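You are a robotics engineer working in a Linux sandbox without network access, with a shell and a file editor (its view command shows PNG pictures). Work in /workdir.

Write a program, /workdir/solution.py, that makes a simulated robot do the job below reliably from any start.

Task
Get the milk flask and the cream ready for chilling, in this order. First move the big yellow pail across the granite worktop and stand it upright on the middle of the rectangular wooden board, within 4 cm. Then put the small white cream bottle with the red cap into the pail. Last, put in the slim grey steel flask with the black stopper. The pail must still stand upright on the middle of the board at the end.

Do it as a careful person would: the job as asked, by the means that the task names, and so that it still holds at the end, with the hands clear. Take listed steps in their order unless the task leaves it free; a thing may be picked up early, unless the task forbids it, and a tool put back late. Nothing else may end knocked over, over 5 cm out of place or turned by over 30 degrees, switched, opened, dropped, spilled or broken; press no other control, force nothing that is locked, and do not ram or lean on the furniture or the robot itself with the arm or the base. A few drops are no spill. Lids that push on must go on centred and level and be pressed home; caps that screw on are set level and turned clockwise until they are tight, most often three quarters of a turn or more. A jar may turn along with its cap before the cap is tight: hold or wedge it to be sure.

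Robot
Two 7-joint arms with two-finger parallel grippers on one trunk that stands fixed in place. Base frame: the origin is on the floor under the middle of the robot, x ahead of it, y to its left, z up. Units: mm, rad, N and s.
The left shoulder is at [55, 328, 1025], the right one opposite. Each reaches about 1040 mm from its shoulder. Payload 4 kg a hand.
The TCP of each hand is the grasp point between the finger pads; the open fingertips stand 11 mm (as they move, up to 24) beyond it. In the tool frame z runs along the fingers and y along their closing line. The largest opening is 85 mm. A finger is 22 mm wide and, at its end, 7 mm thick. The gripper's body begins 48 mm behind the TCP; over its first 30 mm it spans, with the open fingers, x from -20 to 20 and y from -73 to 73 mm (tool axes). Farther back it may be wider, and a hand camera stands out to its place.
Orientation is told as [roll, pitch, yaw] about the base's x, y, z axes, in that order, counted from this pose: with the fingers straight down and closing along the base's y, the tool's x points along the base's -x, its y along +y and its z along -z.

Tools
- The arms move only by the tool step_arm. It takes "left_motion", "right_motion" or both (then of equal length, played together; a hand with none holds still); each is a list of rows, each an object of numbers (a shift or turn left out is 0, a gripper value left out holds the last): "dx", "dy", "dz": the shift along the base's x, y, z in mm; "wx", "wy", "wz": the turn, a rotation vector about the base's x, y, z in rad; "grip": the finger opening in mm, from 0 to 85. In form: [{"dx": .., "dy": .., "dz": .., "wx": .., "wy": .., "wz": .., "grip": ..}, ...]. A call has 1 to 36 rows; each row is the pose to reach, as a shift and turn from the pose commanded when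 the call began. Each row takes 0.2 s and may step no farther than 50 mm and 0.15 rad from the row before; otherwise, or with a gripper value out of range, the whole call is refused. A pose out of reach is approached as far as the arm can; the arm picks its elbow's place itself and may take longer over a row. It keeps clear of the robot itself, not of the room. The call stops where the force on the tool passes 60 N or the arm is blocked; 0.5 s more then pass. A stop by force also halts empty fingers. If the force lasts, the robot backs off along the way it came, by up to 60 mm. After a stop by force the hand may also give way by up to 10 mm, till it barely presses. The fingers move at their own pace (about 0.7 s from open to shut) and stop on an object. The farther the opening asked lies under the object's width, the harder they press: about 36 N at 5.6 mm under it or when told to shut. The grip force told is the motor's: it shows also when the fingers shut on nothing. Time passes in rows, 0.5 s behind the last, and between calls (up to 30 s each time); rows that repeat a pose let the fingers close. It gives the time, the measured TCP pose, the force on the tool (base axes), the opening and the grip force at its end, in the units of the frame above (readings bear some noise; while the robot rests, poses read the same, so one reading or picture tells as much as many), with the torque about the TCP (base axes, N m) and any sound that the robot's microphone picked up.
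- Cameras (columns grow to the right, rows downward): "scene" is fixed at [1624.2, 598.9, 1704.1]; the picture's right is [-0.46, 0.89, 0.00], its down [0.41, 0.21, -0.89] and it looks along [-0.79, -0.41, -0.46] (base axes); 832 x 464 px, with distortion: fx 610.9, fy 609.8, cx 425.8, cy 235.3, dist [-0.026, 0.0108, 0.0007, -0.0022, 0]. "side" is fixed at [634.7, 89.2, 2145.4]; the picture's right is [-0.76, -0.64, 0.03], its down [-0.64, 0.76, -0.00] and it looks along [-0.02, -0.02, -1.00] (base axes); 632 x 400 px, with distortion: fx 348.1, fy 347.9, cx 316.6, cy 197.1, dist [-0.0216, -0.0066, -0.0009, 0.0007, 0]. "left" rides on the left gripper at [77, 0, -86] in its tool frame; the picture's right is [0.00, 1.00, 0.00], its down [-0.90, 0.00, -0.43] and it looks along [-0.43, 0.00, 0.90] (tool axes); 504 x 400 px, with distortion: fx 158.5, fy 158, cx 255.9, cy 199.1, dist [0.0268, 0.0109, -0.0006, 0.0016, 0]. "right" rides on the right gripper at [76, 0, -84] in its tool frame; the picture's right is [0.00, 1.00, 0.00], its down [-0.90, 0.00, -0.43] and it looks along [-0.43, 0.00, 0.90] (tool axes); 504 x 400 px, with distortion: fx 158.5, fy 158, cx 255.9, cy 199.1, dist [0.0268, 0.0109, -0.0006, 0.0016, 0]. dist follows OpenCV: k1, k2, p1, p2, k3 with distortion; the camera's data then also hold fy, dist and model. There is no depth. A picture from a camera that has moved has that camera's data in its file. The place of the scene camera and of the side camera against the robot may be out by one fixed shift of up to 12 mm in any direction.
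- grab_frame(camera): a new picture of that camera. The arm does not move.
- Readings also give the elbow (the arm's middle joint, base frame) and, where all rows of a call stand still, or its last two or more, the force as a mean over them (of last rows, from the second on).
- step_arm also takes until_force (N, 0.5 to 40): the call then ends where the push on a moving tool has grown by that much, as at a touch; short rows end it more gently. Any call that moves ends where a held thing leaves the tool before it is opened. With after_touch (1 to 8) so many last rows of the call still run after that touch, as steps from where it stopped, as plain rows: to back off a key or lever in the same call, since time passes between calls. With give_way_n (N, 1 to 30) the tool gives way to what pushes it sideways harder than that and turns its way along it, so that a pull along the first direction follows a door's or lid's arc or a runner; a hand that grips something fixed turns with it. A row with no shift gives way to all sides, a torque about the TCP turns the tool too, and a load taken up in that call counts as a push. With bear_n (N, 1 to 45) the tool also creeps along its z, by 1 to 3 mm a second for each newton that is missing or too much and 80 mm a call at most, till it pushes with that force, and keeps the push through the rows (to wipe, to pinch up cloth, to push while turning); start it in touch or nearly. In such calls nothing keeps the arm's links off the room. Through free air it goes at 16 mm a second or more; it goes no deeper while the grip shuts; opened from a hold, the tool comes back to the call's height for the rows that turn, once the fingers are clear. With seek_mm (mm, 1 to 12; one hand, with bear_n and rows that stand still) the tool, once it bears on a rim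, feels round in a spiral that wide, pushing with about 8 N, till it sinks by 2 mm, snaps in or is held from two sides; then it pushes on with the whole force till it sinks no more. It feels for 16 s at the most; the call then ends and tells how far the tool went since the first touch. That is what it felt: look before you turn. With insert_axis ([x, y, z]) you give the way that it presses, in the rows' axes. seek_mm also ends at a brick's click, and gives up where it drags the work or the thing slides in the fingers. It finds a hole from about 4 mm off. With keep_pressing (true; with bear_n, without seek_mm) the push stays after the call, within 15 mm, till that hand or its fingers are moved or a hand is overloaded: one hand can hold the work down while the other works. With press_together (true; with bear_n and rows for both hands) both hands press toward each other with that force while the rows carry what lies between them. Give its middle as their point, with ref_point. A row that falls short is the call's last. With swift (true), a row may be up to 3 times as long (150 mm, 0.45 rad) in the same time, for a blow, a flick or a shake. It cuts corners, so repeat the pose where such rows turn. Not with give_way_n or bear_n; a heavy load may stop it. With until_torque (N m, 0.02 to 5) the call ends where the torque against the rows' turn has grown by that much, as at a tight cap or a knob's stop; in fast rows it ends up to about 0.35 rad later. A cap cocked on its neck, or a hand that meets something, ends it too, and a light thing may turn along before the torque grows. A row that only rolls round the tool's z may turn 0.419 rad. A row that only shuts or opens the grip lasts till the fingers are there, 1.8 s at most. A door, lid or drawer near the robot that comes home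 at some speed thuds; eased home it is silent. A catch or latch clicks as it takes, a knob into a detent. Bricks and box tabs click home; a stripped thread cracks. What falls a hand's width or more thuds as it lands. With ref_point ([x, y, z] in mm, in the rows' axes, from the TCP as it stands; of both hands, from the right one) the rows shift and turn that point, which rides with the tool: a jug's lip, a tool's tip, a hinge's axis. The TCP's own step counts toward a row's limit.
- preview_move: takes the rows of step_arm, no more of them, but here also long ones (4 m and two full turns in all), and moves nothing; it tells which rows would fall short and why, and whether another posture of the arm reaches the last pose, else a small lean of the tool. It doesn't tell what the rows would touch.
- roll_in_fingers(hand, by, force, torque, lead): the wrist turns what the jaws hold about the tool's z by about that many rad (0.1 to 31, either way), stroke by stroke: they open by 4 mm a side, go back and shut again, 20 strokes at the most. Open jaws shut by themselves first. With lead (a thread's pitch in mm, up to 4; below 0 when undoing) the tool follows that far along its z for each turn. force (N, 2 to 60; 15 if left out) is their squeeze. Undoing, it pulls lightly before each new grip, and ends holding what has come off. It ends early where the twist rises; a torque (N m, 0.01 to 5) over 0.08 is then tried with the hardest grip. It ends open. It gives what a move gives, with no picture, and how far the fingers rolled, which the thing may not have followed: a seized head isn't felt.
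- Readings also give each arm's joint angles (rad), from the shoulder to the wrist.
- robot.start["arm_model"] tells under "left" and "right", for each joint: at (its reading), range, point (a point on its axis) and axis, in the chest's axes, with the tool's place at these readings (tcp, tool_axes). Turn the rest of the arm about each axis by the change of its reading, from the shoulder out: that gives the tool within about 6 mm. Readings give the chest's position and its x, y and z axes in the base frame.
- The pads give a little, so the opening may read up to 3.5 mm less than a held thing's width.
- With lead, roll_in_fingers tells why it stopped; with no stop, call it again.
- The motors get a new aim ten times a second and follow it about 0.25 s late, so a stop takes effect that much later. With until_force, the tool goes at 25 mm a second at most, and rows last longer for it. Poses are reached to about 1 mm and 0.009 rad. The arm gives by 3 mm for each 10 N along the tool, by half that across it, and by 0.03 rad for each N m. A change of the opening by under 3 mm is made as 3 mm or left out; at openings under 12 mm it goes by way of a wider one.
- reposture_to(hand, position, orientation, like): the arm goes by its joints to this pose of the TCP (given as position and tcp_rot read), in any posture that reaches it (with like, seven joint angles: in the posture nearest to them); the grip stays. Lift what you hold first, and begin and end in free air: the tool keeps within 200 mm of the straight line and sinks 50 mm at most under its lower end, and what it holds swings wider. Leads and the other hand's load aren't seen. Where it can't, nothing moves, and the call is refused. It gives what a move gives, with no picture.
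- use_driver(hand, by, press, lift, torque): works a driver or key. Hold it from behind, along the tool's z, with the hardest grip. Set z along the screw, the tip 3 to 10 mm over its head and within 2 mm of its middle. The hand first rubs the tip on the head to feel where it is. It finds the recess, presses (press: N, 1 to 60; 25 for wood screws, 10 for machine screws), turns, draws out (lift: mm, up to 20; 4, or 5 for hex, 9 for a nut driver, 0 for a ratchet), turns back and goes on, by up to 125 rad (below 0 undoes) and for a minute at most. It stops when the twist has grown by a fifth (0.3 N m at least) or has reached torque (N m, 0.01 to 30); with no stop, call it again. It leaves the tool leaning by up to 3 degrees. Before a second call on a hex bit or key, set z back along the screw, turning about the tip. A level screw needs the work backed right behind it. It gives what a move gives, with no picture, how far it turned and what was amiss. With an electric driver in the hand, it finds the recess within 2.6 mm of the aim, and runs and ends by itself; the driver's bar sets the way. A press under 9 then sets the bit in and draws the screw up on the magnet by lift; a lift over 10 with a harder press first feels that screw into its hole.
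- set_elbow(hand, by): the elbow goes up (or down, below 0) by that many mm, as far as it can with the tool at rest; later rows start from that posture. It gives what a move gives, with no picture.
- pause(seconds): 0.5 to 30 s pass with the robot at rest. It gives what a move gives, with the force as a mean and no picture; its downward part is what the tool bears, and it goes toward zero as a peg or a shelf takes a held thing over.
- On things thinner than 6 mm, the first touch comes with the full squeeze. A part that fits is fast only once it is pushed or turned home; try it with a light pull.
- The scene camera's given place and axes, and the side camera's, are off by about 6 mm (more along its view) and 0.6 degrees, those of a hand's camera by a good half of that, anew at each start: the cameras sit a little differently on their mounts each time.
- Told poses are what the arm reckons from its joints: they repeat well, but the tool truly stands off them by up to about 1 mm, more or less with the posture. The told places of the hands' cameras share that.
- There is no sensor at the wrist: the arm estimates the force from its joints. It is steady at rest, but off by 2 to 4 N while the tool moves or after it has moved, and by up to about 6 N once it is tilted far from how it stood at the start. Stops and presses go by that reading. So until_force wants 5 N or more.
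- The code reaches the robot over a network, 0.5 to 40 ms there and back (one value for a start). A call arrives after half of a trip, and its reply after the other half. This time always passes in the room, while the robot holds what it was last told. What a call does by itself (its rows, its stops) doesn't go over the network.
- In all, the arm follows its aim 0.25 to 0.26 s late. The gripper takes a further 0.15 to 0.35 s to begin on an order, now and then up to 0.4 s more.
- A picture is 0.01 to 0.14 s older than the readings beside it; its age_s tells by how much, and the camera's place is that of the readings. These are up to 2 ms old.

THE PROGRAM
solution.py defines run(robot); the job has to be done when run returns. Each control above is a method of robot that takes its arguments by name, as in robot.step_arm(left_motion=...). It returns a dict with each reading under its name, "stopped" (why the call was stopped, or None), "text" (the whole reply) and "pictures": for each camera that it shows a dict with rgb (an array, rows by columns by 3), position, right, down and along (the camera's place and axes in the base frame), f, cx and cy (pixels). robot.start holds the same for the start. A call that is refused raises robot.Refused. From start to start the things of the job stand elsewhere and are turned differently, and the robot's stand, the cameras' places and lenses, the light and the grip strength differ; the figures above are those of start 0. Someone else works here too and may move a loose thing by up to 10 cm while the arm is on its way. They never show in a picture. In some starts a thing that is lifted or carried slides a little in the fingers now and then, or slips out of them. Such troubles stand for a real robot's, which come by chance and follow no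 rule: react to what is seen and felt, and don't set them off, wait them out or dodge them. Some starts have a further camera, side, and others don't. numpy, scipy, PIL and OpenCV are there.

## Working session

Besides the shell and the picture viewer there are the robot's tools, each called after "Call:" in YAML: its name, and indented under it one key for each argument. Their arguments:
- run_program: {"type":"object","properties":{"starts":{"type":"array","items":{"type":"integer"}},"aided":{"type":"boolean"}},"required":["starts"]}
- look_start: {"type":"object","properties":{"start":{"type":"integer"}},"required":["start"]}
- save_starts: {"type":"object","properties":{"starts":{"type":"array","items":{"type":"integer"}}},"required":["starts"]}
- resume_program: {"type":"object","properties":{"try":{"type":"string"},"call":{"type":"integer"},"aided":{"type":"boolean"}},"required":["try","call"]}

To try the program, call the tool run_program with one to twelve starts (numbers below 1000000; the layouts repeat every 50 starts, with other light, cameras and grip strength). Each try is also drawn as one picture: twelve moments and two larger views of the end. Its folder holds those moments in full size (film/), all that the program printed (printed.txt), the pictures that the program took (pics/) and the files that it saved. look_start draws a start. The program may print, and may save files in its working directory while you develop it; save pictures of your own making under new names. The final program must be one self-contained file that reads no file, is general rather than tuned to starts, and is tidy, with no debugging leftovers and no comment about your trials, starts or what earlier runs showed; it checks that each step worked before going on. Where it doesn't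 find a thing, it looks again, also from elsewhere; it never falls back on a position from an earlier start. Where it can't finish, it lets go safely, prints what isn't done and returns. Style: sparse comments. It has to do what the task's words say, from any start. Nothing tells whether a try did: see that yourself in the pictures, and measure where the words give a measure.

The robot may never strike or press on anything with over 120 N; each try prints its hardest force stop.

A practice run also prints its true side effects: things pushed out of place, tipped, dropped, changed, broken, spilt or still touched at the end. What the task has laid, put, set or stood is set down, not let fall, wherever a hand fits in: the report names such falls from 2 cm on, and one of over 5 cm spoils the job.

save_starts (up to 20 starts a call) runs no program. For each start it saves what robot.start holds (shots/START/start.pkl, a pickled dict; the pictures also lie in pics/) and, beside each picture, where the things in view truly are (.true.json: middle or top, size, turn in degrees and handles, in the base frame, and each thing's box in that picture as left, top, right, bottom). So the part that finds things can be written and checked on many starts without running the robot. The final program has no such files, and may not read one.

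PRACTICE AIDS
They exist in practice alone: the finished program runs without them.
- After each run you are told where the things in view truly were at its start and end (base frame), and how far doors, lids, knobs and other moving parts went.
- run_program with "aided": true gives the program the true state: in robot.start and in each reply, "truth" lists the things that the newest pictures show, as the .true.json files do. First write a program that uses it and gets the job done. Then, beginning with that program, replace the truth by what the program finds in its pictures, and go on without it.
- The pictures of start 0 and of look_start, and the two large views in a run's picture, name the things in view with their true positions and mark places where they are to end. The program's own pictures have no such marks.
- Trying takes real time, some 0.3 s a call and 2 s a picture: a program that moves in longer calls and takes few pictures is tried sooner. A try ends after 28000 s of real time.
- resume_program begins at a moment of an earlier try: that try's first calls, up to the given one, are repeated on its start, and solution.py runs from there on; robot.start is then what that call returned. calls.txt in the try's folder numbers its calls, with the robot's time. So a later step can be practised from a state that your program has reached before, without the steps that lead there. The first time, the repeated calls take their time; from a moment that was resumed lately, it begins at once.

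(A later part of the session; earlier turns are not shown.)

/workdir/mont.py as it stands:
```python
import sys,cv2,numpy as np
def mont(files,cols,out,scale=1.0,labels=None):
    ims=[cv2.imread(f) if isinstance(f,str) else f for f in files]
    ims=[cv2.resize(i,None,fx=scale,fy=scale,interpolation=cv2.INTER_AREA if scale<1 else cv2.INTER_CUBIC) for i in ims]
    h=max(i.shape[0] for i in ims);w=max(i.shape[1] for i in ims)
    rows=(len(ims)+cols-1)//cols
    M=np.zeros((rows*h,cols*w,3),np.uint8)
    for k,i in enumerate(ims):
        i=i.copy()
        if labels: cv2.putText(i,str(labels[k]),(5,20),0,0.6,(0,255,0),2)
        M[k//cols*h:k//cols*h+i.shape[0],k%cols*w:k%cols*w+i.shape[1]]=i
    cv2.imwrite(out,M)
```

View /workdir/v/a.png

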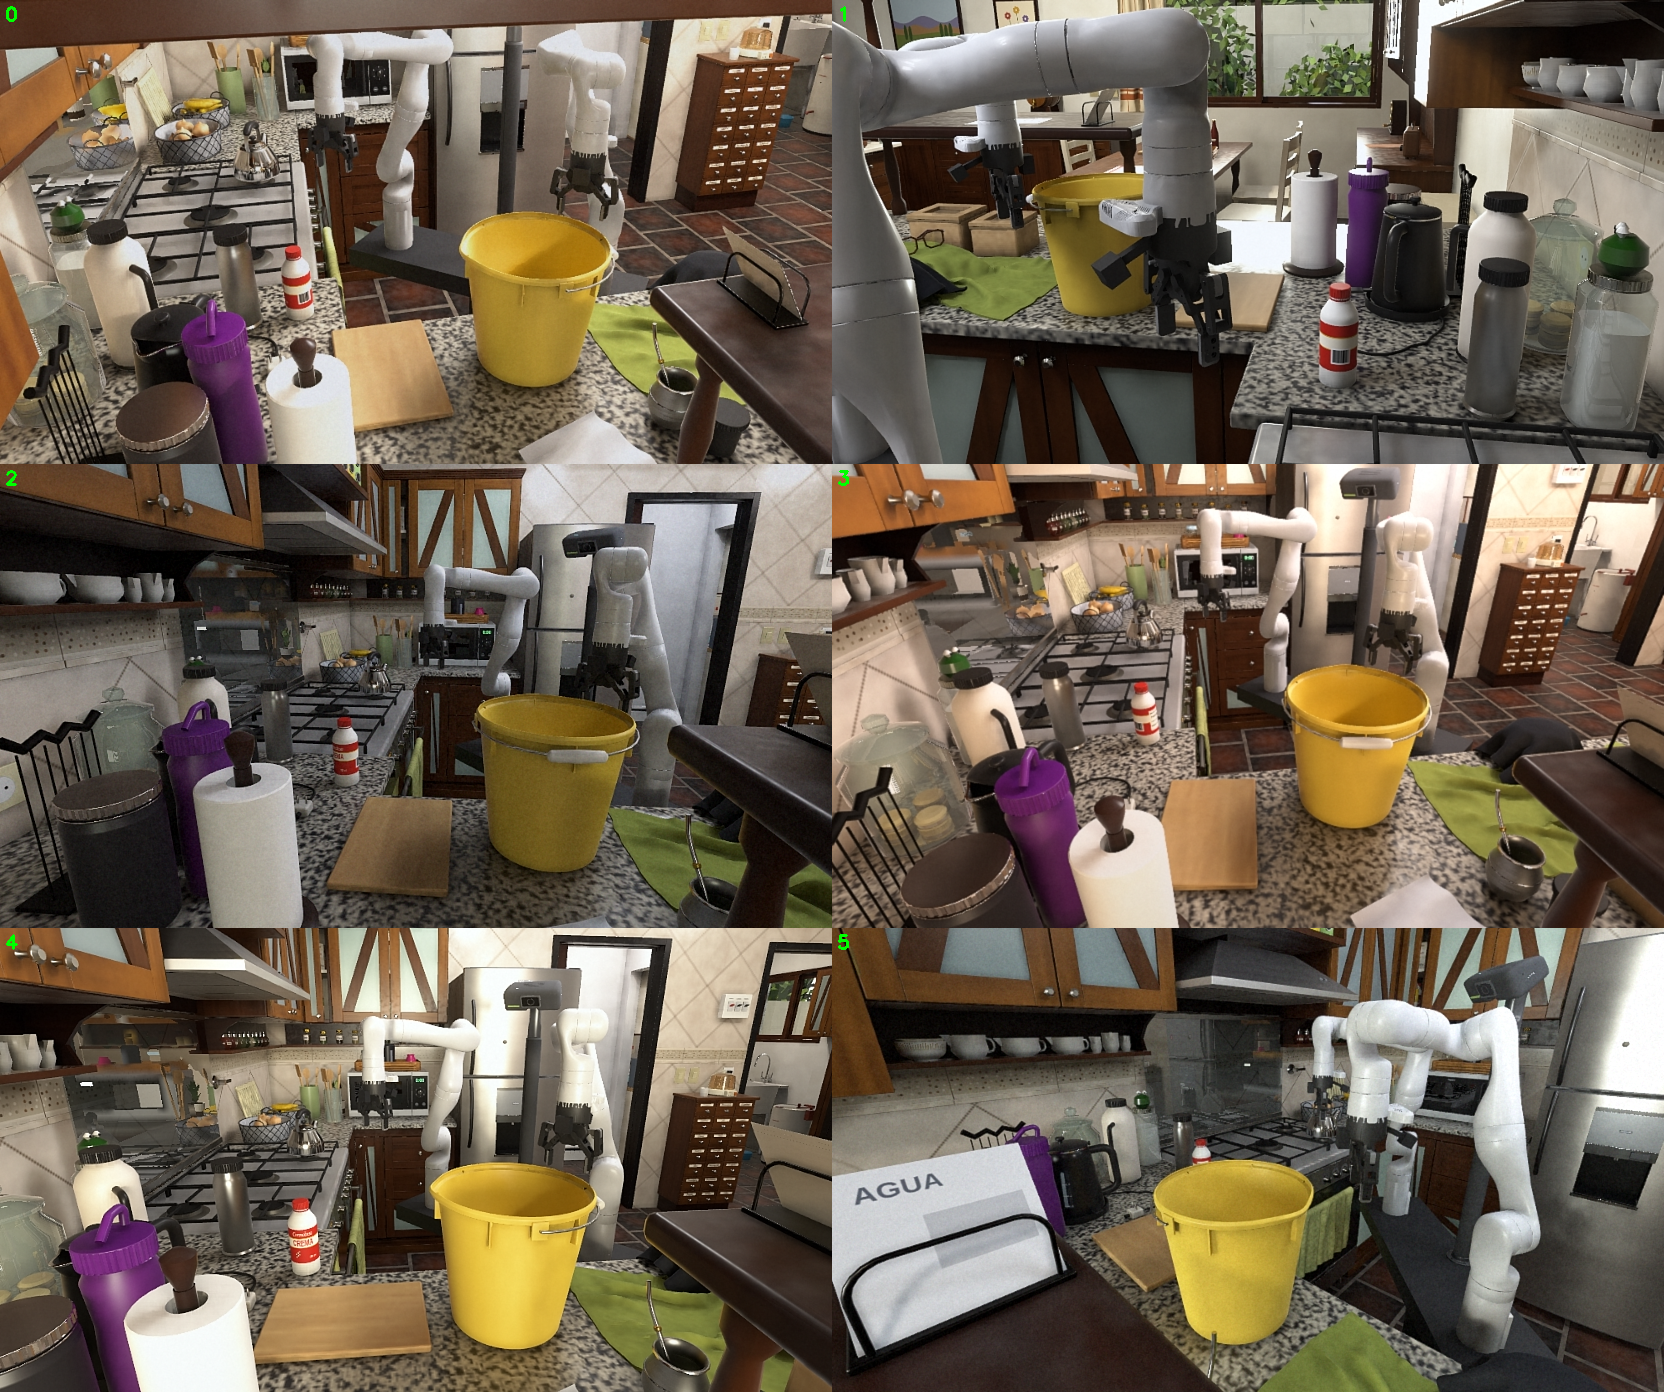

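```bash
cd /workdir; python3 -c "
from mont import *
mont([f'shots/{s}/pics/000_side.png' for s in range(12)],3,'v/a.png',1,list(range(12)))
import pickle
for s in range(20):
    p=pickle.load(open(f'shots/{s}/start.pkl','rb'))['pictures']
    print(s,[ (k,p[k]['rgb'].shape[:2],p[k]['f']) for k in p], p['side']['position'],p['side']['along'].round(2))
"
```

```text
0 [('scene', (464, 832), 610.9), ('right', (400, 504), 158.5), ('left', (400, 504), 158.5), ('side', (400, 632), 348.1)] [ 634.7   89.2 2145.4] [-0.02 -0.02 -1.  ]
1 [('scene', (464, 832), 610.9), ('right', (400, 504), 158.5), ('left', (400, 504), 158.5), ('side', (400, 632), 332.7)] [ 817.9 -115.4 2200. ] [-0.23  0.13 -0.97]
2 [('scene', (464, 832), 406.4), ('right', (400, 504), 158.5), ('left', (400, 504), 158.5), ('side', (400, 632), 331.3)] [ 920.8 -197.1 2176.6] [-0.17  0.25 -0.95]
3 [('scene', (464, 832), 421.6), ('right', (400, 504), 158.5), ('left', (400, 504), 158.5), ('side', (400, 632), 409.1)] [ 960.5  346.9 2151.5] [-0.26 -0.22 -0.94]
4 [('scene', (464, 832), 422.6), ('right', (400, 504), 158.5), ('left', (400, 504), 158.5), ('side', (400, 632), 430.4)] [ 833.6   54.2 2167.1] [-0.2   0.04 -0.98]
5 [('scene', (464, 832), 369.5), ('right', (400, 504), 158.5), ('left', (400, 504), 158.5), ('side', (400, 632), 473.7)] [ 939.    97.1 2187. ] [-0.34  0.02 -0.94]
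6 [('scene', (464, 832), 587.6), ('right', (400, 504), 158.5), ('left', (400, 504), 158.5), ('side', (400, 632), 371.0)] [ 910.2   56.9 2154.7] [-0.27  0.07 -0.96]
7 [('scene', (464, 832), 385.3), ('right', (400, 504), 158.5), ('left', (400, 504), 158.5), ('side', (400, 632), 368.6)] [ 600.8 -198.4 2093.1] [-0.02  0.33 -0.94]
8 [('scene', (464, 832), 610.9), ('right', (400, 504), 158.5), ('left', (400, 504), 158.5), ('side', (400, 632), 534.2)] [ 393.7  -45.4 2157.9] [ 0.27  0.09 -0.96]
9 [('scene', (464, 832), 383.0), ('right', (400, 504), 158.5), ('left', (400, 504), 158.5), ('side', (400, 632), 364.4)] [ 666.7  -94.9 2118.5] [-0.11  0.11 -0.99]
10 [('scene', (464, 832), 610.9), ('right', (400, 504), 158.5), ('left', (400, 504), 158.5), ('side', (400, 632), 357.8)] [ 730.7  -37.  2204.6] [-0.15  0.11 -0.98]
11 [('scene', (464, 832), 401.3), ('right', (400, 504), 158.5), ('left', (400, 504), 158.5), ('side', (400, 632), 439.7)] [ 963.   -30.2 2065.4] [-0.42  0.12 -0.9 ]
12 [('scene', (464, 832), 421.7), ('right', (400, 504), 158.5), ('left', (400, 504), 158.5), ('side', (400, 632), 356.5)] [ 7.3150e+02 -4.0000e-01  2.1684e+03] [-0.09  0.11 -0.99]
13 [('scene', (464, 832), 396.8), ('right', (400, 504), 158.5), ('left', (400, 504), 158.5), ('side', (400, 632), 335.6)] [ 752.7 -345.  2035.7] [-0.06  0.34 -0.94]
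14 [('scene', (464, 832), 610.9), ('right', (400, 504), 158.5), ('left', (400, 504), 158.5), ('side', (400, 632), 425.6)] [ 908.4  -38.2 2084.5] [-0.36  0.12 -0.93]
15 [('scene', (464, 832), 610.9), ('right', (400, 504), 158.5), ('left', (400, 504), 158.5), ('side', (400, 632), 378.6)] [ 558.8  -28.2 2090.5] [ 0.05  0.1  -0.99]
16 [('scene', (464, 832), 610.9), ('right', (400, 504), 158.5), ('left', (400, 504), 158.5), ('side', (400, 632), 333.0)] [ 649.9 -147.1 2242.5] [ 0.01  0.16 -0.99]
17 [('scene', (464, 832), 610.9), ('right', (400, 504), 158.5), ('left', (400, 504), 158.5), ('side', (400, 632), 298.0)] [ 570.9 -263.4 2120. ] [-0.02  0.21 -0.98]
18 [('scene', (464, 832), 405.3), ('right', (400, 504), 158.5), ('left', (400, 504), 158.5), ('side', (400, 632), 333.7)] [ 719.9  -97.8 2105.5] [-0.14  0.11 -0.98]
19 [('scene', (464, 832), 430.4), ('right', (400, 504), 158.5), ('left', (400, 504), 158.5), ('side', (400, 632), 302.7)] [ 834.  -125.4 2195.8] [-0.15  0.13 -0.98]
```

View /workdir/v/a.png

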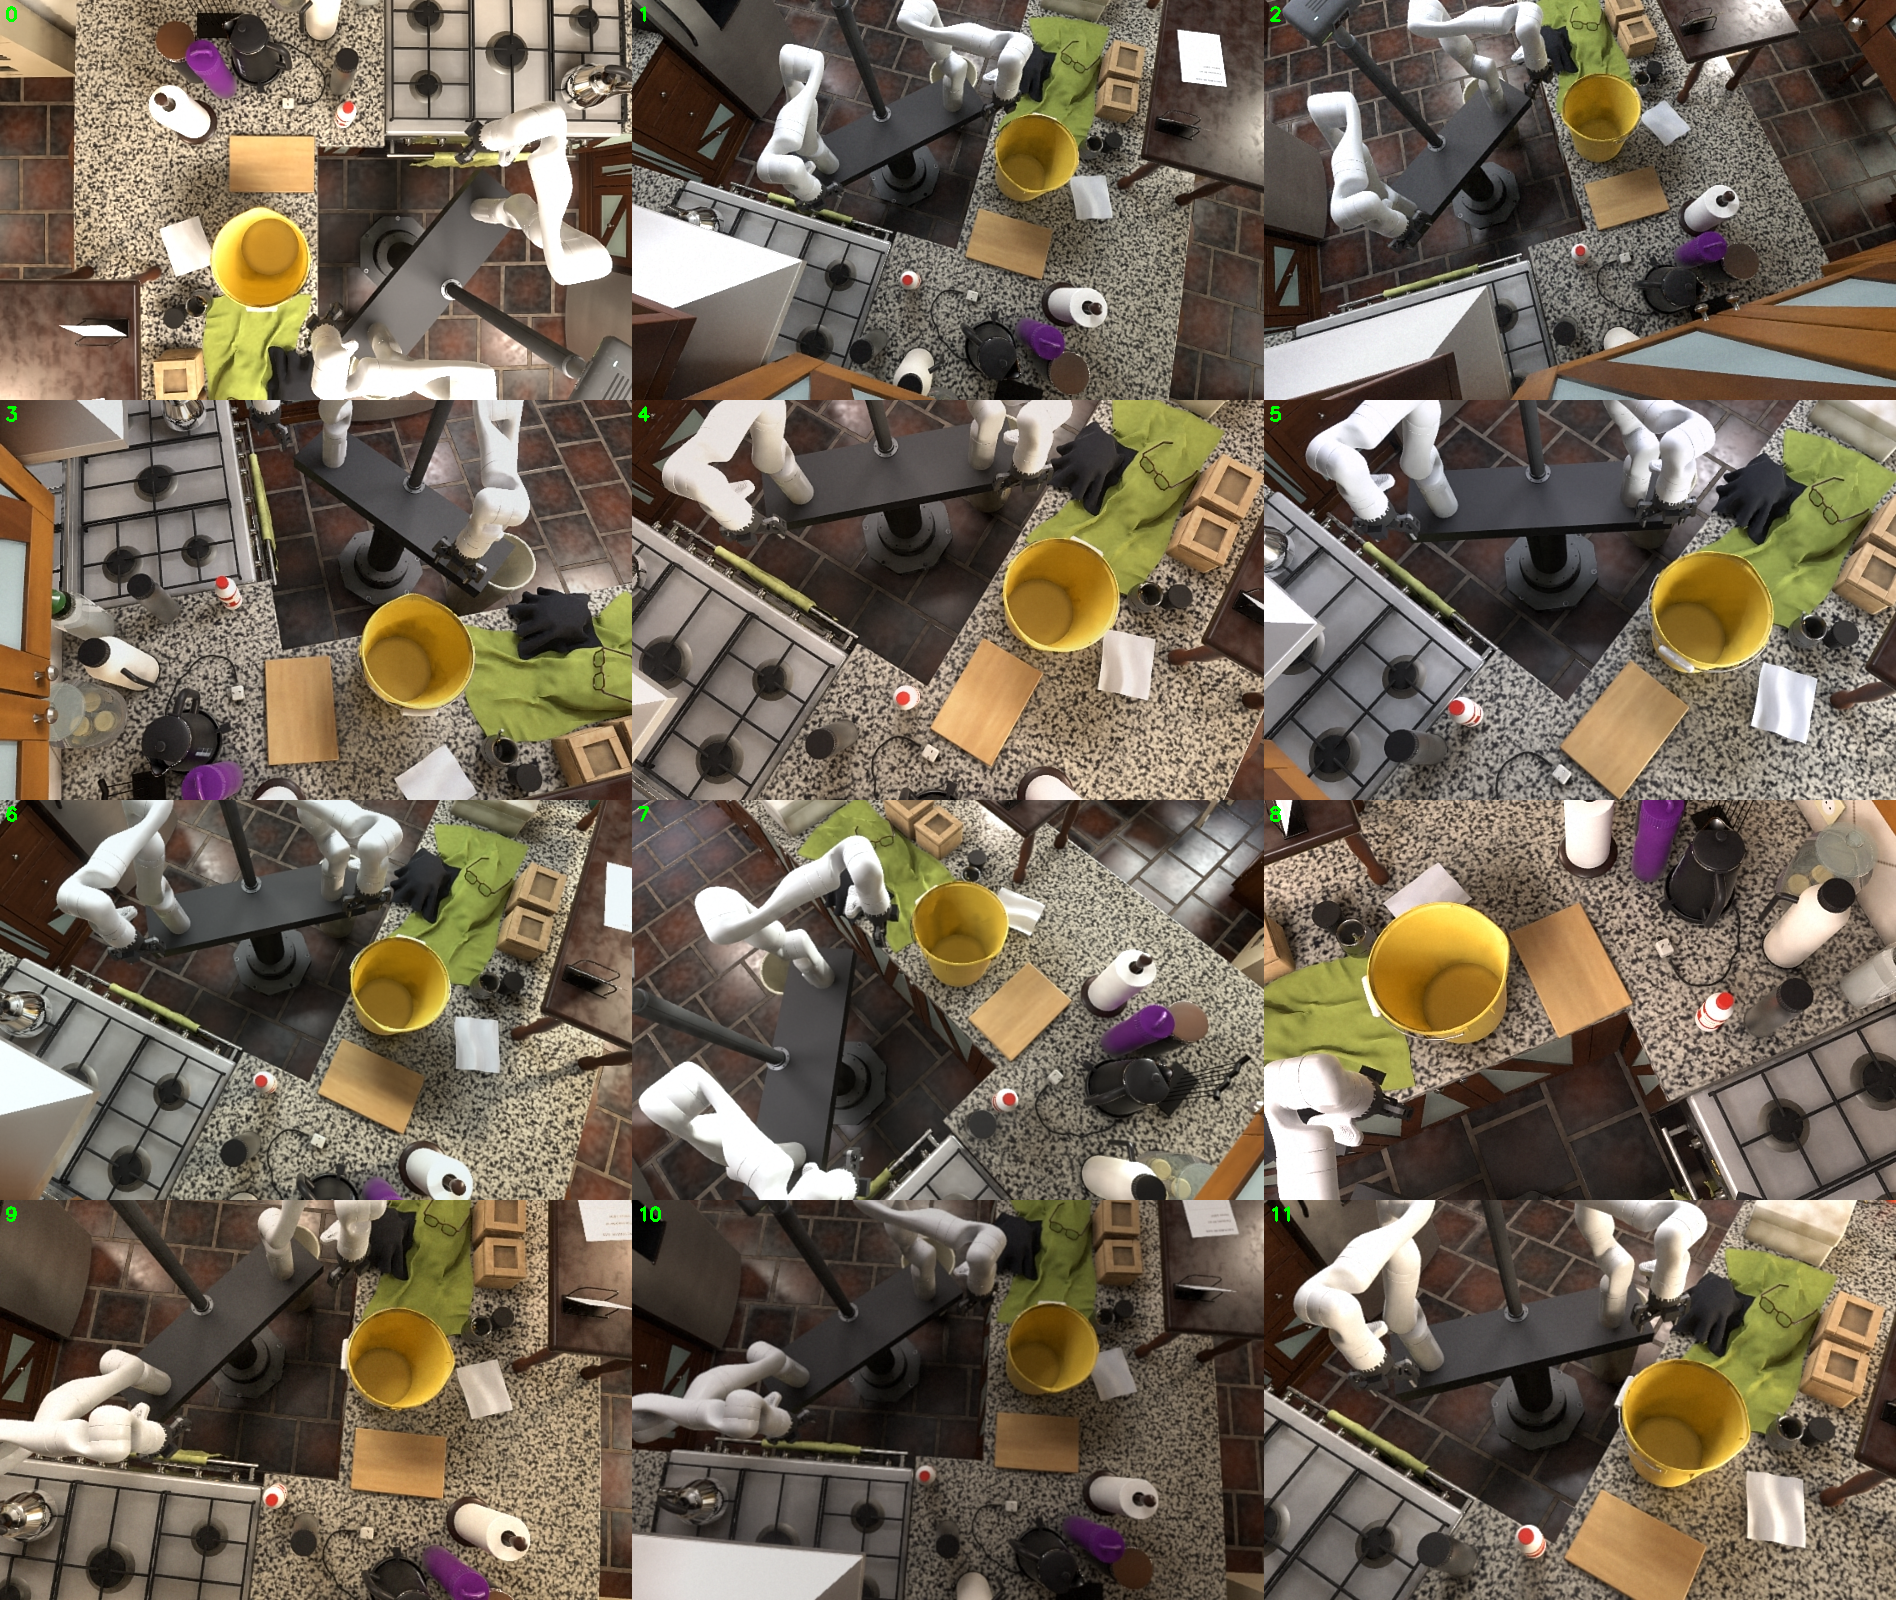

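Call:
save_starts:
  starts: [20,21,22,23,24,25,26,27,28,29,30,31,32,33,34]

```text
shots/20: start.pkl, pics/000_scene.true.json, pics/000_right.true.json, pics/000_left.true.json, pics/000_side.true.json
shots/21: start.pkl, pics/000_scene.true.json, pics/000_right.true.json, pics/000_left.true.json, pics/000_side.true.json
shots/22: start.pkl, pics/000_scene.true.json, pics/000_right.true.json, pics/000_left.true.json, pics/000_side.true.json
shots/23: start.pkl, pics/000_scene.true.json, pics/000_right.true.json, pics/000_left.true.json, pics/000_side.true.json
shots/24: start.pkl, pics/000_scene.true.json, pics/000_right.true.json, pics/000_left.true.json, pics/000_side.true.json
shots/25: start.pkl, pics/000_scene.true.json, pics/000_right.true.json, pics/000_left.true.json, pics/000_side.true.json
shots/26: start.pkl, pics/000_scene.true.json, pics/000_right.true.json, pics/000_left.true.json, pics/000_side.true.json
shots/27: start.pkl, pics/000_scene.true.json, pics/000_right.true.json, pics/000_left.true.json, pics/000_side.true.json
shots/28: start.pkl, pics/000_scene.true.json, pics/000_right.true.json, pics/000_left.true.json, pics/000_side.true.json
shots/29: start.pkl, pics/000_scene.true.json, pics/000_right.true.json, pics/000_left.true.json, pics/000_side.true.json
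shots/30: start.pkl, pics/000_scene.true.json, pics/000_right.true.json, pics/000_left.true.json, pics/000_side.true.json
shots/31: start.pkl, pics/000_scene.true.json, pics/000_right.true.json, pics/000_left.true.json, pics/000_side.true.json
shots/32: start.pkl, pics/000_scene.true.json, pics/000_right.true.json, pics/000_left.true.json, pics/000_side.true.json
shots/33: start.pkl, pics/000_scene.true.json, pics/000_right.true.json, pics/000_left.true.json, pics/000_side.true.json
shots/34: start.pkl, pics/000_scene.true.json, pics/000_right.true.json, pics/000_left.true.json, pics/000_side.true.json
```

```bash
cd /workdir; cat > summ.py <<'E'
import json,pickle,glob,os,sys
import numpy as np
np.set_printoptions(suppress=True,precision=2,linewidth=200)
for s in sorted(int(x) for x in os.listdir('shots')):
    st=pickle.load(open(f'shots/{s}/start.pkl','rb'))
    T={}
    for f in glob.glob(f'shots/{s}/pics/*.true.json'):
        for t in json.load(open(f))['things']: T[t['name']]=t
    o=f"{s:2d} {'side' in st['pictures']} L{np.round(st['left_position']).astype(int)} R{np.round(st['right_position']).astype(int)}"
    for n in ['bucket','wooden board','cream bottle','steel flask']:
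        t=T.get(n)
        o+=f" {n[:2]} {np.array(t['centre'][:2]).astype(int)} {int(t['yaw']) if n[0] in 'bw' else ''}"
    print(o, T['bucket handle']['now'], T['bucket']['foot_top_z'], round(np.linalg.norm(np.subtract(T['cream bottle']['centre'],T['steel flask']['centre'])[:2])))
E
python3 summ.py
python3 - <<'E'
import sys; sys.path.insert(0,'/workdir')
from mont import *
import json
ims=[]
for s in [2,3,4,9,11,13]:
    im=cv2.imread(f'/workdir/shots/{s}/pics/000_scene.png')
    t=[t for t in json.load(open(f'/workdir/shots/{s}/pics/000_scene.true.json'))['things'] if t['name']=='bucket'][0]
    l,tp,r,b=t['box']
    c=im[max(tp-15,0):b+10,max(l-15,0):r+15]
    ims.append(cv2.resize(c,None,fx=520/c.shape[1],fy=520/c.shape[1],interpolation=cv2.INTER_CUBIC))
mont(ims,3,'/workdir/v/a.png')
E
```

```text
 0 True L[ 374  335 1129] R[ 374 -336 1129] bu [627 311] -140 wo [810  81] 40 cr [ 721 -206]  st [ 809 -292]  93.0 [900.0, 1165.0] 123
 1 True L[ 374  335 1129] R[ 374 -335 1129] bu [573 358] -136 wo [782 170] -136 cr [ 725 -222]  st [ 847 -430]  93.0 [900.0, 1165.0] 241
 2 True L[ 374  335 1130] R[ 374 -335 1129] bu [612 382] 144 wo [851 230] -129 cr [830 -72]  st [ 936 -309]  93.0 [900.0, 1165.0] 260
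 3 True L[ 374  336 1130] R[ 374 -336 1129] bu [629 394] 130 wo [911 247] 45 cr [ 801 -143]  st [ 962 -271]  93.0 [900.0, 1165.0] 206
 4 True L[ 374  335 1130] R[ 374 -336 1129] bu [673 362] -133 wo [894 153] -43 cr [840 -63]  st [ 903 -262]  93.0 [900.0, 1165.0] 209
 5 True L[ 374  335 1130] R[ 374 -335 1130] bu [617 419] 50 wo [854 218] 137 cr [ 799 -186]  st [ 882 -286]  93.0 [900.0, 1165.0] 130
 6 True L[ 374  335 1130] R[ 374 -336 1129] bu [635 366] -122 wo [884 249] -129 cr [802 -79]  st [ 969 -174]  93.0 [900.0, 1165.0] 192
 7 True L[ 374  335 1130] R[ 373 -335 1129] bu [595 360] -134 wo [811 180] -134 cr [ 750 -125]  st [ 674 -194]  93.0 [900.0, 1165.0] 103
 8 True L[ 374  336 1130] R[ 374 -335 1130] bu [657 330] -139 wo [819 111] -136 cr [ 799 -247]  st [ 830 -368]  93.0 [900.0, 1165.0] 125
 9 True L[ 373  335 1129] R[ 374 -336 1129] bu [648 252] -50 wo [885  79] -141 cr [ 676 -269]  st [ 810 -273]  93.0 [900.0, 1165.0] 134
10 True L[ 373  336 1129] R[ 374 -335 1129] bu [628 436] -130 wo [854 270] -130 cr [ 711 -116]  st [ 910 -173]  93.0 [900.0, 1165.0] 207
11 True L[ 374  336 1130] R[ 374 -336 1129] bu [636 302] -41 wo [872 135] -134 cr [ 787 -108]  st [ 775 -288]  93.0 [900.0, 1165.0] 180
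12 True L[ 374  335 1130] R[ 374 -335 1129] bu [607 377] -130 wo [834 212] -130 cr [ 706 -206]  st [ 855 -205]  93.0 [900.0, 1165.0] 149
13 True L[ 374  335 1129] R[ 374 -335 1129] bu [653 214] 134 wo [867  21] -141 cr [ 980 -110]  st [ 798 -355]  93.0 [900.0, 1165.0] 305
14 True L[ 373  335 1129] R[ 374 -336 1129] bu [641 305] -138 wo [810  84] -133 cr [ 825 -160]  st [ 760 -299]  93.0 [900.0, 1165.0] 153
15 True L[ 374  336 1128] R[ 499 -336 1130] bu [665 296] -138 wo [866 100] -138 cr [ 734 -205]  st [ 782 -297]  93.0 [900.0, 1165.0] 104
16 True L[ 374  336 1130] R[ 374 -335 1130] bu [674 367] -139 wo [894 144] 138 cr [ 688 -170]  st [ 905 -430]  93.0 [900.0, 1165.0] 339
17 True L[ 374  335 1129] R[ 374 -336 1129] bu [590 217] 37 wo [838  13] 38 cr [ 687 -265]  st [ 788 -476]  93.0 [900.0, 1165.0] 234
18 True L[ 373  335 1129] R[ 499 -336 1130] bu [638 264] -138 wo [839  69] -138 cr [ 791 -389]  st [ 702 -330]  93.0 [900.0, 1165.0] 107
19 True L[ 374  336 1130] R[ 374 -335 1129] bu [630 306] 45 wo [853 158] -131 cr [ 714 -169]  st [ 973 -405]  93.0 [900.0, 1165.0] 350
20 True L[ 373  335 1129] R[ 374 -336 1130] bu [588 392] -131 wo [808 186] -112 cr [ 719 -139]  st [ 848 -282]  93.0 [900.0, 1165.0] 193
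21 True L[ 203  775 1129] R[ 373 -335 1129] bu [266 658] -6 wo [590 664] -115 cr [734 384]  st [982 307]  93.0 [900.0, 1165.0] 260
22 True L[ 374  335 1130] R[ 374 -335 1129] bu [656 276] -137 wo [861  84] -137 cr [ 717 -269]  st [ 847 -414]  93.0 [900.0, 1165.0] 195
23 True L[ 374  335 1130] R[ 374 -335 1129] bu [589 365] -130 wo [802 153] -143 cr [ 709 -106]  st [ 902 -340]  93.0 [900.0, 1165.0] 303
24 True L[ 374  335 1129] R[ 374 -335 1129] bu [626 359] -133 wo [860 138] -151 cr [732 -97]  st [ 918 -409]  93.0 [900.0, 1165.0] 363
25 True L[ 374  335 1130] R[ 374 -335 1129] bu [632 370] -134 wo [867 136] -151 cr [ 816 -329]  st [ 710 -116]  93.0 [900.0, 1165.0] 238
26 True L[ 374  335 1130] R[ 374 -336 1129] bu [683 301] -136 wo [892 113] -136 cr [ 724 -261]  st [ 884 -383]  93.0 [900.0, 1165.0] 201
27 True L[ 373  335 1129] R[ 374 -336 1129] bu [658 277] -138 wo [847  41] -162 cr [ 668 -264]  st [ 752 -325]  93.0 [900.0, 1165.0] 104
28 True L[ 374  335 1129] R[ 373 -335 1129] bu [556 306] 42 wo [802 137] -137 cr [ 627 -226]  st [ 834 -448]  93.0 [900.0, 1165.0] 304
29 True L[ 374  336 1129] R[ 499 -336 1129] bu [618 330] -137 wo [825 140] -137 cr [ 659 -195]  st [ 884 -475]  93.0 [900.0, 1165.0] 359
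30 True L[ 374  335 1129] R[ 374 -335 1129] bu [621 325] -135 wo [833 142] -135 cr [ 723 -313]  st [ 879 -415]  93.0 [900.0, 1165.0] 186
31 True L[ 374  334 1130] R[ 374 -336 1129] bu [650 337] -135 wo [896 109] -129 cr [ 713 -198]  st [ 868 -361]  93.0 [900.0, 1165.0] 225
32 True L[ 374  335 1130] R[ 374 -335 1129] bu [595 374] -128 wo [827 216] -128 cr [ 717 -163]  st [ 877 -160]  93.0 [900.0, 1165.0] 160
33 True L[ 374  335 1129] R[ 373 -336 1129] bu [615 355] -129 wo [846 196] -129 cr [983  79]  st [ 844 -221]  93.0 [900.0, 1165.0] 331
34 True L[ 374  335 1129] R[ 373 -335 1129] bu [639 390] -134 wo [856 212] -134 cr [ 722 -125]  st [ 821 -297]  93.0 [900.0, 1165.0] 198
```

View /workdir/v/a.png

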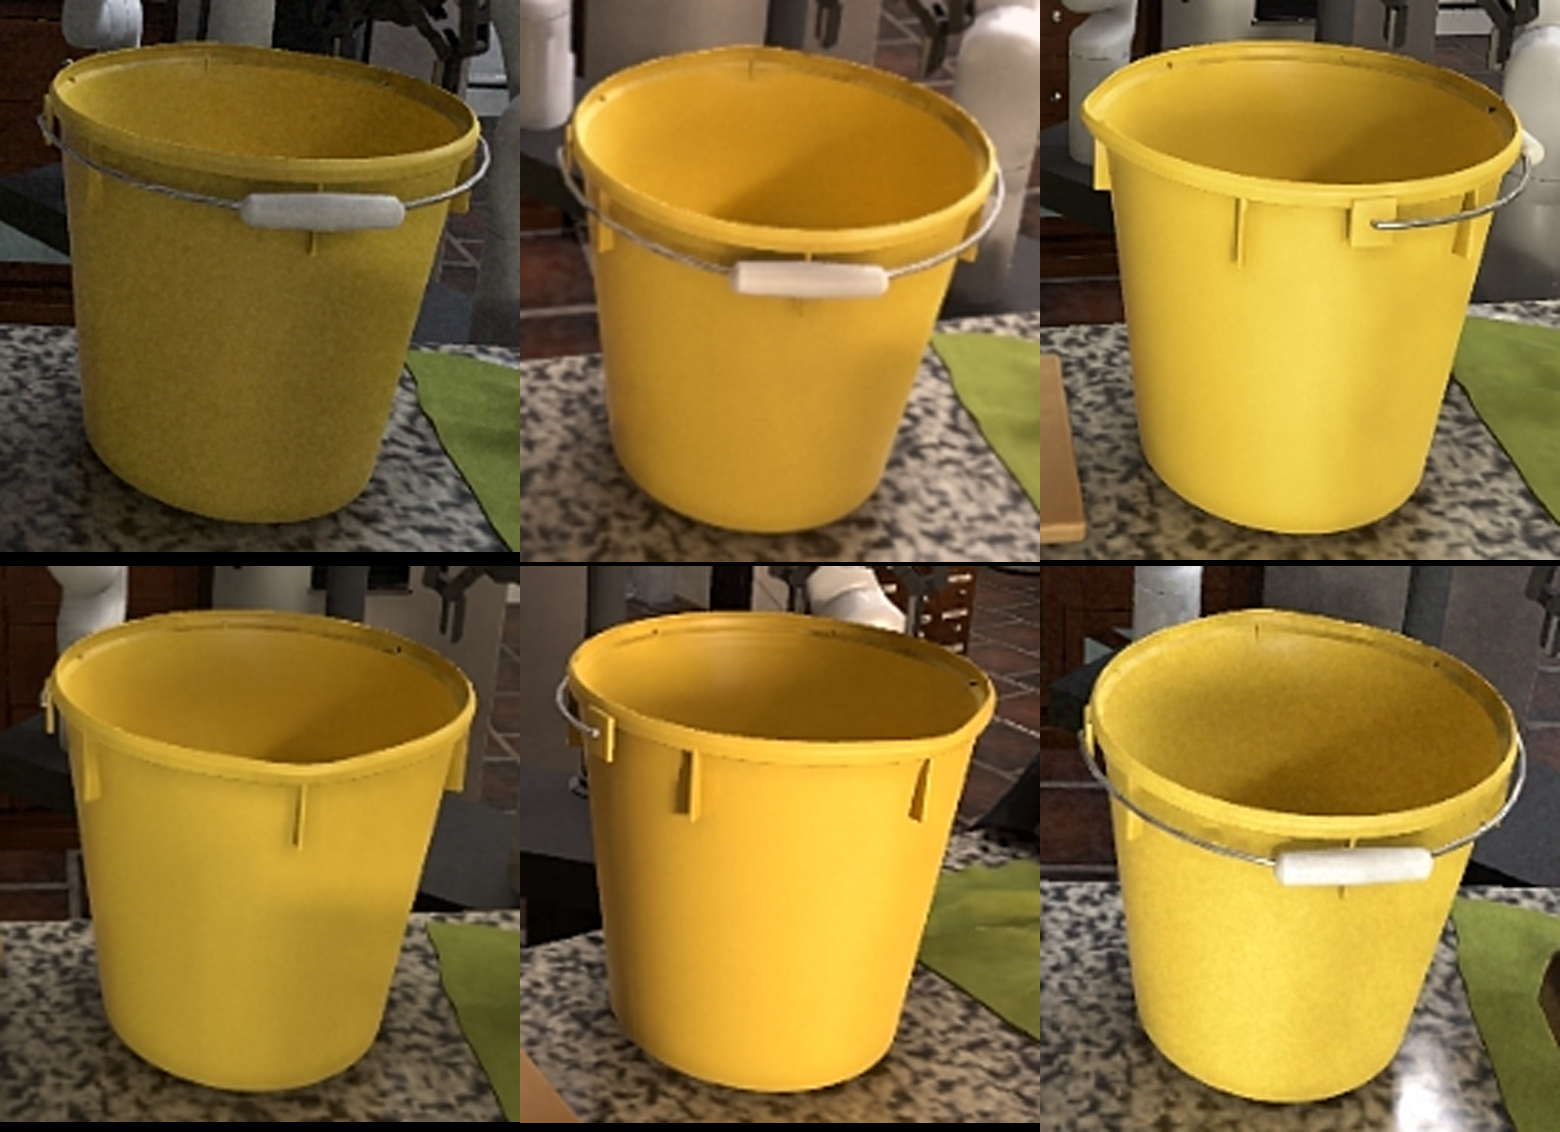

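Call:
save_starts:
  starts: [35,36,37,38,39,40,41,42,43,44,45,46,47,48,49]

```text
shots/35: start.pkl, pics/000_scene.true.json, pics/000_right.true.json, pics/000_left.true.json, pics/000_side.true.json
shots/36: start.pkl, pics/000_scene.true.json, pics/000_right.true.json, pics/000_left.true.json, pics/000_side.true.json
shots/37: start.pkl, pics/000_scene.true.json, pics/000_right.true.json, pics/000_left.true.json, pics/000_side.true.json
shots/38: start.pkl, pics/000_scene.true.json, pics/000_right.true.json, pics/000_left.true.json, pics/000_side.true.json
shots/39: start.pkl, pics/000_scene.true.json, pics/000_right.true.json, pics/000_left.true.json, pics/000_side.true.json
shots/40: start.pkl, pics/000_scene.true.json, pics/000_right.true.json, pics/000_left.true.json, pics/000_side.true.json
shots/41: start.pkl, pics/000_scene.true.json, pics/000_right.true.json, pics/000_left.true.json, pics/000_side.true.json
shots/42: start.pkl, pics/000_scene.true.json, pics/000_right.true.json, pics/000_left.true.json, pics/000_side.true.json
shots/43: start.pkl, pics/000_scene.true.json, pics/000_right.true.json, pics/000_left.true.json, pics/000_side.true.json
shots/44: start.pkl, pics/000_scene.true.json, pics/000_right.true.json, pics/000_left.true.json, pics/000_side.true.json
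shots/45: start.pkl, pics/000_scene.true.json, pics/000_right.true.json, pics/000_left.true.json, pics/000_side.true.json
shots/46: start.pkl, pics/000_scene.true.json, pics/000_right.true.json, pics/000_left.true.json, pics/000_side.true.json
shots/47: start.pkl, pics/000_scene.true.json, pics/000_right.true.json, pics/000_left.true.json, pics/000_side.true.json
shots/48: start.pkl, pics/000_scene.true.json, pics/000_right.true.json, pics/000_left.true.json, pics/000_side.true.json
shots/49: start.pkl, pics/000_scene.true.json, pics/000_right.true.json, pics/000_left.true.json, pics/000_side.true.json
```

```bash
cd /workdir; python3 summ.py | tail -15; python3 -c "
from mont import *
mont([f'shots/{s}/pics/000_{c}.png' for s in [21,33] for c in ['scene','side']],2,'v/a.png',1)
"
```

```text
35 True L[ 374  335 1129] R[ 374 -335 1130] bu [713 332] -136 wo [976 166] 134 cr [ 875 -379]  st [ 944 -289]  93.0 [900.0, 1165.0] 113
36 True L[ 374  335 1129] R[ 373 -335 1129] bu [615 379] -133 wo [834 204] -133 cr [ 711 -128]  st [ 775 -232]  93.0 [900.0, 1165.0] 122
37 True L[ 374  336 1129] R[ 374 -336 1129] bu [599 334] -49 wo [841 203] -137 cr [ 822 -161]  st [ 920 -420]  93.0 [900.0, 1165.0] 277
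38 True L[ 374  334 1128] R[ 374 -336 1129] bu [667 250] -139 wo [823  -6] 47 cr [ 851 -339]  st [ 860 -466]  93.0 [900.0, 1165.0] 127
39 True L[ 374  335 1130] R[ 374 -335 1129] bu [597 437] -44 wo [833 286] -129 cr [780 -72]  st [ 882 -211]  93.0 [900.0, 1165.0] 172
40 True L[ 374  336 1129] R[ 499 -335 1130] bu [650 222] -51 wo [821 -35] 45 cr [ 625 -297]  st [ 773 -377]  93.0 [900.0, 1165.0] 168
41 True L[ 374  335 1129] R[ 374 -336 1130] bu [677 373] -136 wo [887 187] -136 cr [ 837 -161]  st [ 724 -211]  93.0 [900.0, 1165.0] 124
42 True L[ 374  335 1129] R[ 374 -335 1129] bu [664 273] -141 wo [904 116] -139 cr [939 -60]  st [ 876 -351]  93.0 [900.0, 1165.0] 298
43 True L[ 374  335 1130] R[ 373 -336 1129] bu [613 404] -46 wo [858 265] -128 cr [989 168]  st [803 -77]  93.0 [900.0, 1165.0] 308
44 True L[ 374  335 1129] R[ 374 -335 1129] bu [572 272] 127 wo [813 133] -138 cr [ 731 -149]  st [ 916 -481]  93.0 [900.0, 1165.0] 380
45 True L[ 374  336 1130] R[ 373 -336 1129] bu [579 384] -130 wo [859 224] -35 cr [731 -84]  st [826 -42]  93.0 [900.0, 1165.0] 104
46 True L[ 374  335 1130] R[ 374 -335 1129] bu [692 317] -139 wo [892 120] -139 cr [ 759 -312]  st [ 866 -406]  93.0 [900.0, 1165.0] 142
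47 True L[ 374  335 1129] R[ 374 -336 1129] bu [731 268] -141 wo [924  64] -141 cr [ 953 -106]  st [ 879 -480]  93.0 [900.0, 1165.0] 381
48 True L[ 374  336 1129] R[ 500 -336 1130] bu [667 272] 128 wo [866  45] -135 cr [ 833 -272]  st [ 721 -274]  93.0 [900.0, 1165.0] 112
49 True L[ 374  335 1129] R[ 374 -336 1129] bu [622 209] -147 wo [836 -30] -127 cr [ 679 -343]  st [ 811 -526]  93.0 [900.0, 1165.0] 226
```

View /workdir/v/a.png

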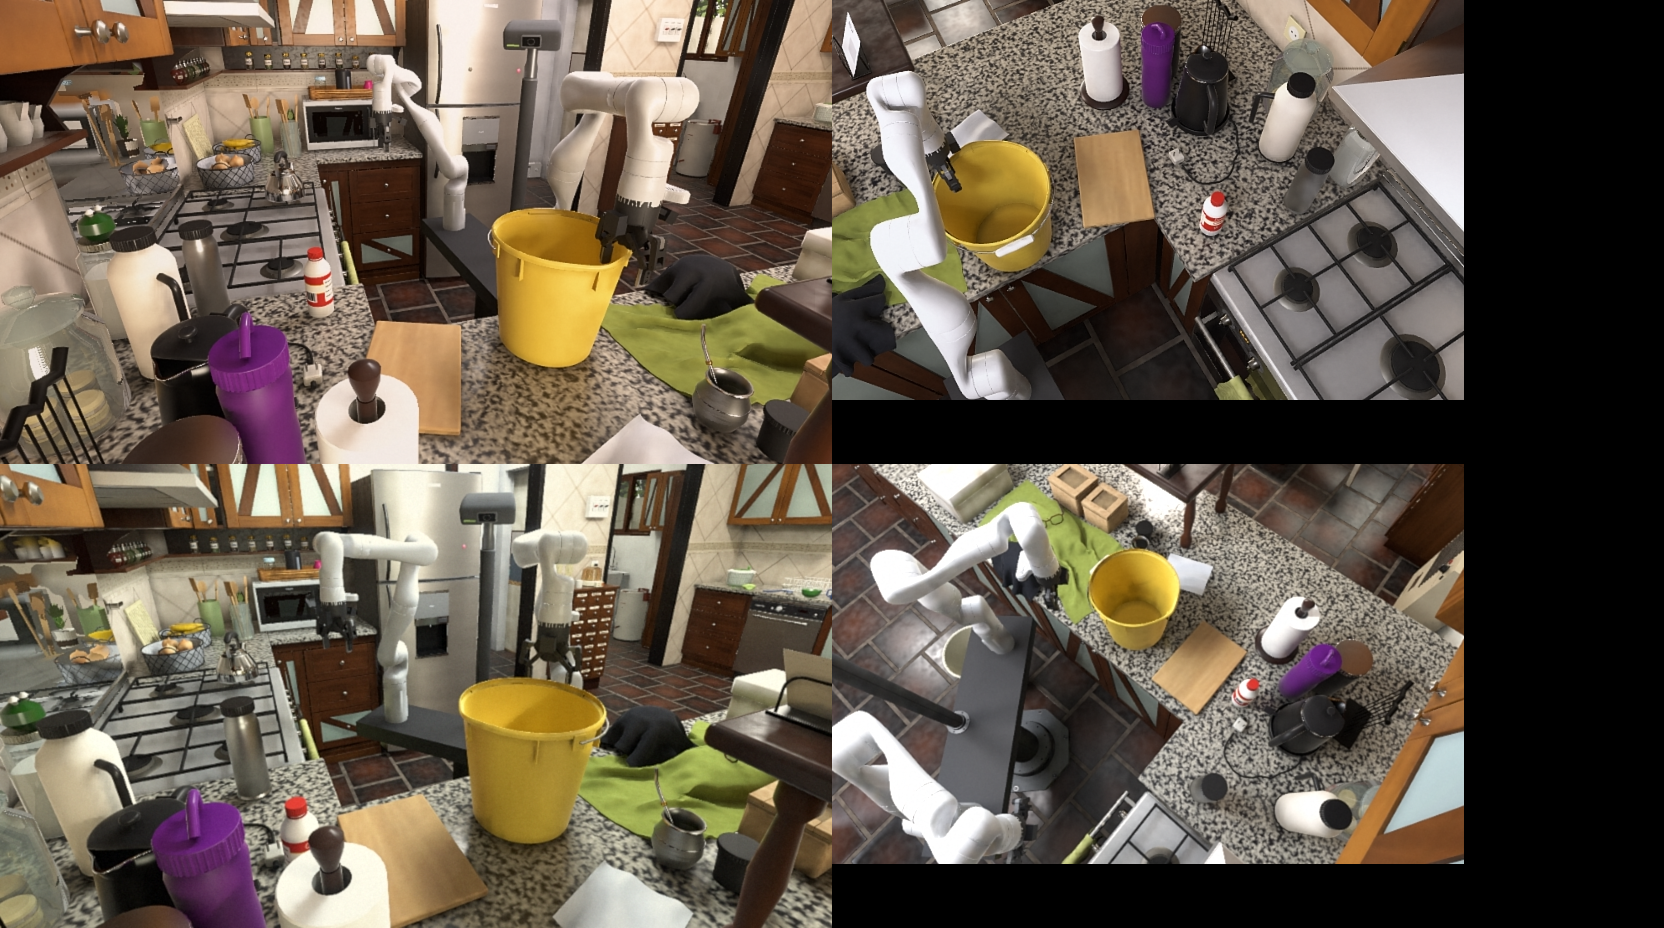

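Call:
save_starts:
  starts: [50,51,52,53,54,55,71,85,93,97,1000,1001,1002,1003,50004,50005,777706,777707,999908,999921]

```text
shots/50: start.pkl, pics/000_scene.true.json, pics/000_right.true.json, pics/000_left.true.json, pics/000_side.true.json
shots/51: start.pkl, pics/000_scene.true.json, pics/000_right.true.json, pics/000_left.true.json, pics/000_side.true.json
shots/52: start.pkl, pics/000_scene.true.json, pics/000_right.true.json, pics/000_left.true.json, pics/000_side.true.json
shots/53: start.pkl, pics/000_scene.true.json, pics/000_right.true.json, pics/000_left.true.json, pics/000_side.true.json
shots/54: start.pkl, pics/000_scene.true.json, pics/000_right.true.json, pics/000_left.true.json, pics/000_side.true.json
shots/55: start.pkl, pics/000_scene.true.json, pics/000_right.true.json, pics/000_left.true.json, pics/000_side.true.json
shots/71: start.pkl, pics/000_scene.true.json, pics/000_right.true.json, pics/000_left.true.json, pics/000_side.true.json
shots/85: start.pkl, pics/000_scene.true.json, pics/000_right.true.json, pics/000_left.true.json, pics/000_side.true.json
shots/93: start.pkl, pics/000_scene.true.json, pics/000_right.true.json, pics/000_left.true.json, pics/000_side.true.json
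shots/97: start.pkl, pics/000_scene.true.json, pics/000_right.true.json, pics/000_left.true.json, pics/000_side.true.json
shots/1000: start.pkl, pics/000_scene.true.json, pics/000_right.true.json, pics/000_left.true.json, pics/000_side.true.json
shots/1001: start.pkl, pics/000_scene.true.json, pics/000_right.true.json, pics/000_left.true.json, pics/000_side.true.json
shots/1002: start.pkl, pics/000_scene.true.json, pics/000_right.true.json, pics/000_left.true.json, pics/000_side.true.json
shots/1003: start.pkl, pics/000_scene.true.json, pics/000_right.true.json, pics/000_left.true.json, pics/000_side.true.json
shots/50004: start.pkl, pics/000_scene.true.json, pics/000_right.true.json, pics/000_left.true.json, pics/000_side.true.json
shots/50005: start.pkl, pics/000_scene.true.json, pics/000_right.true.json, pics/000_left.true.json, pics/000_side.true.json
shots/777706: start.pkl, pics/000_scene.true.json, pics/000_right.true.json, pics/000_left.true.json, pics/000_side.true.json
shots/777707: start.pkl, pics/000_scene.true.json, pics/000_right.true.json, pics/000_left.true.json, pics/000_side.true.json
shots/999908: start.pkl, pics/000_scene.true.json, pics/000_right.true.json, pics/000_left.true.json, pics/000_side.true.json
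shots/999921: start.pkl, pics/000_scene.true.json, pics/000_right.true.json, pics/000_left.true.json, pics/000_side.true.json
```

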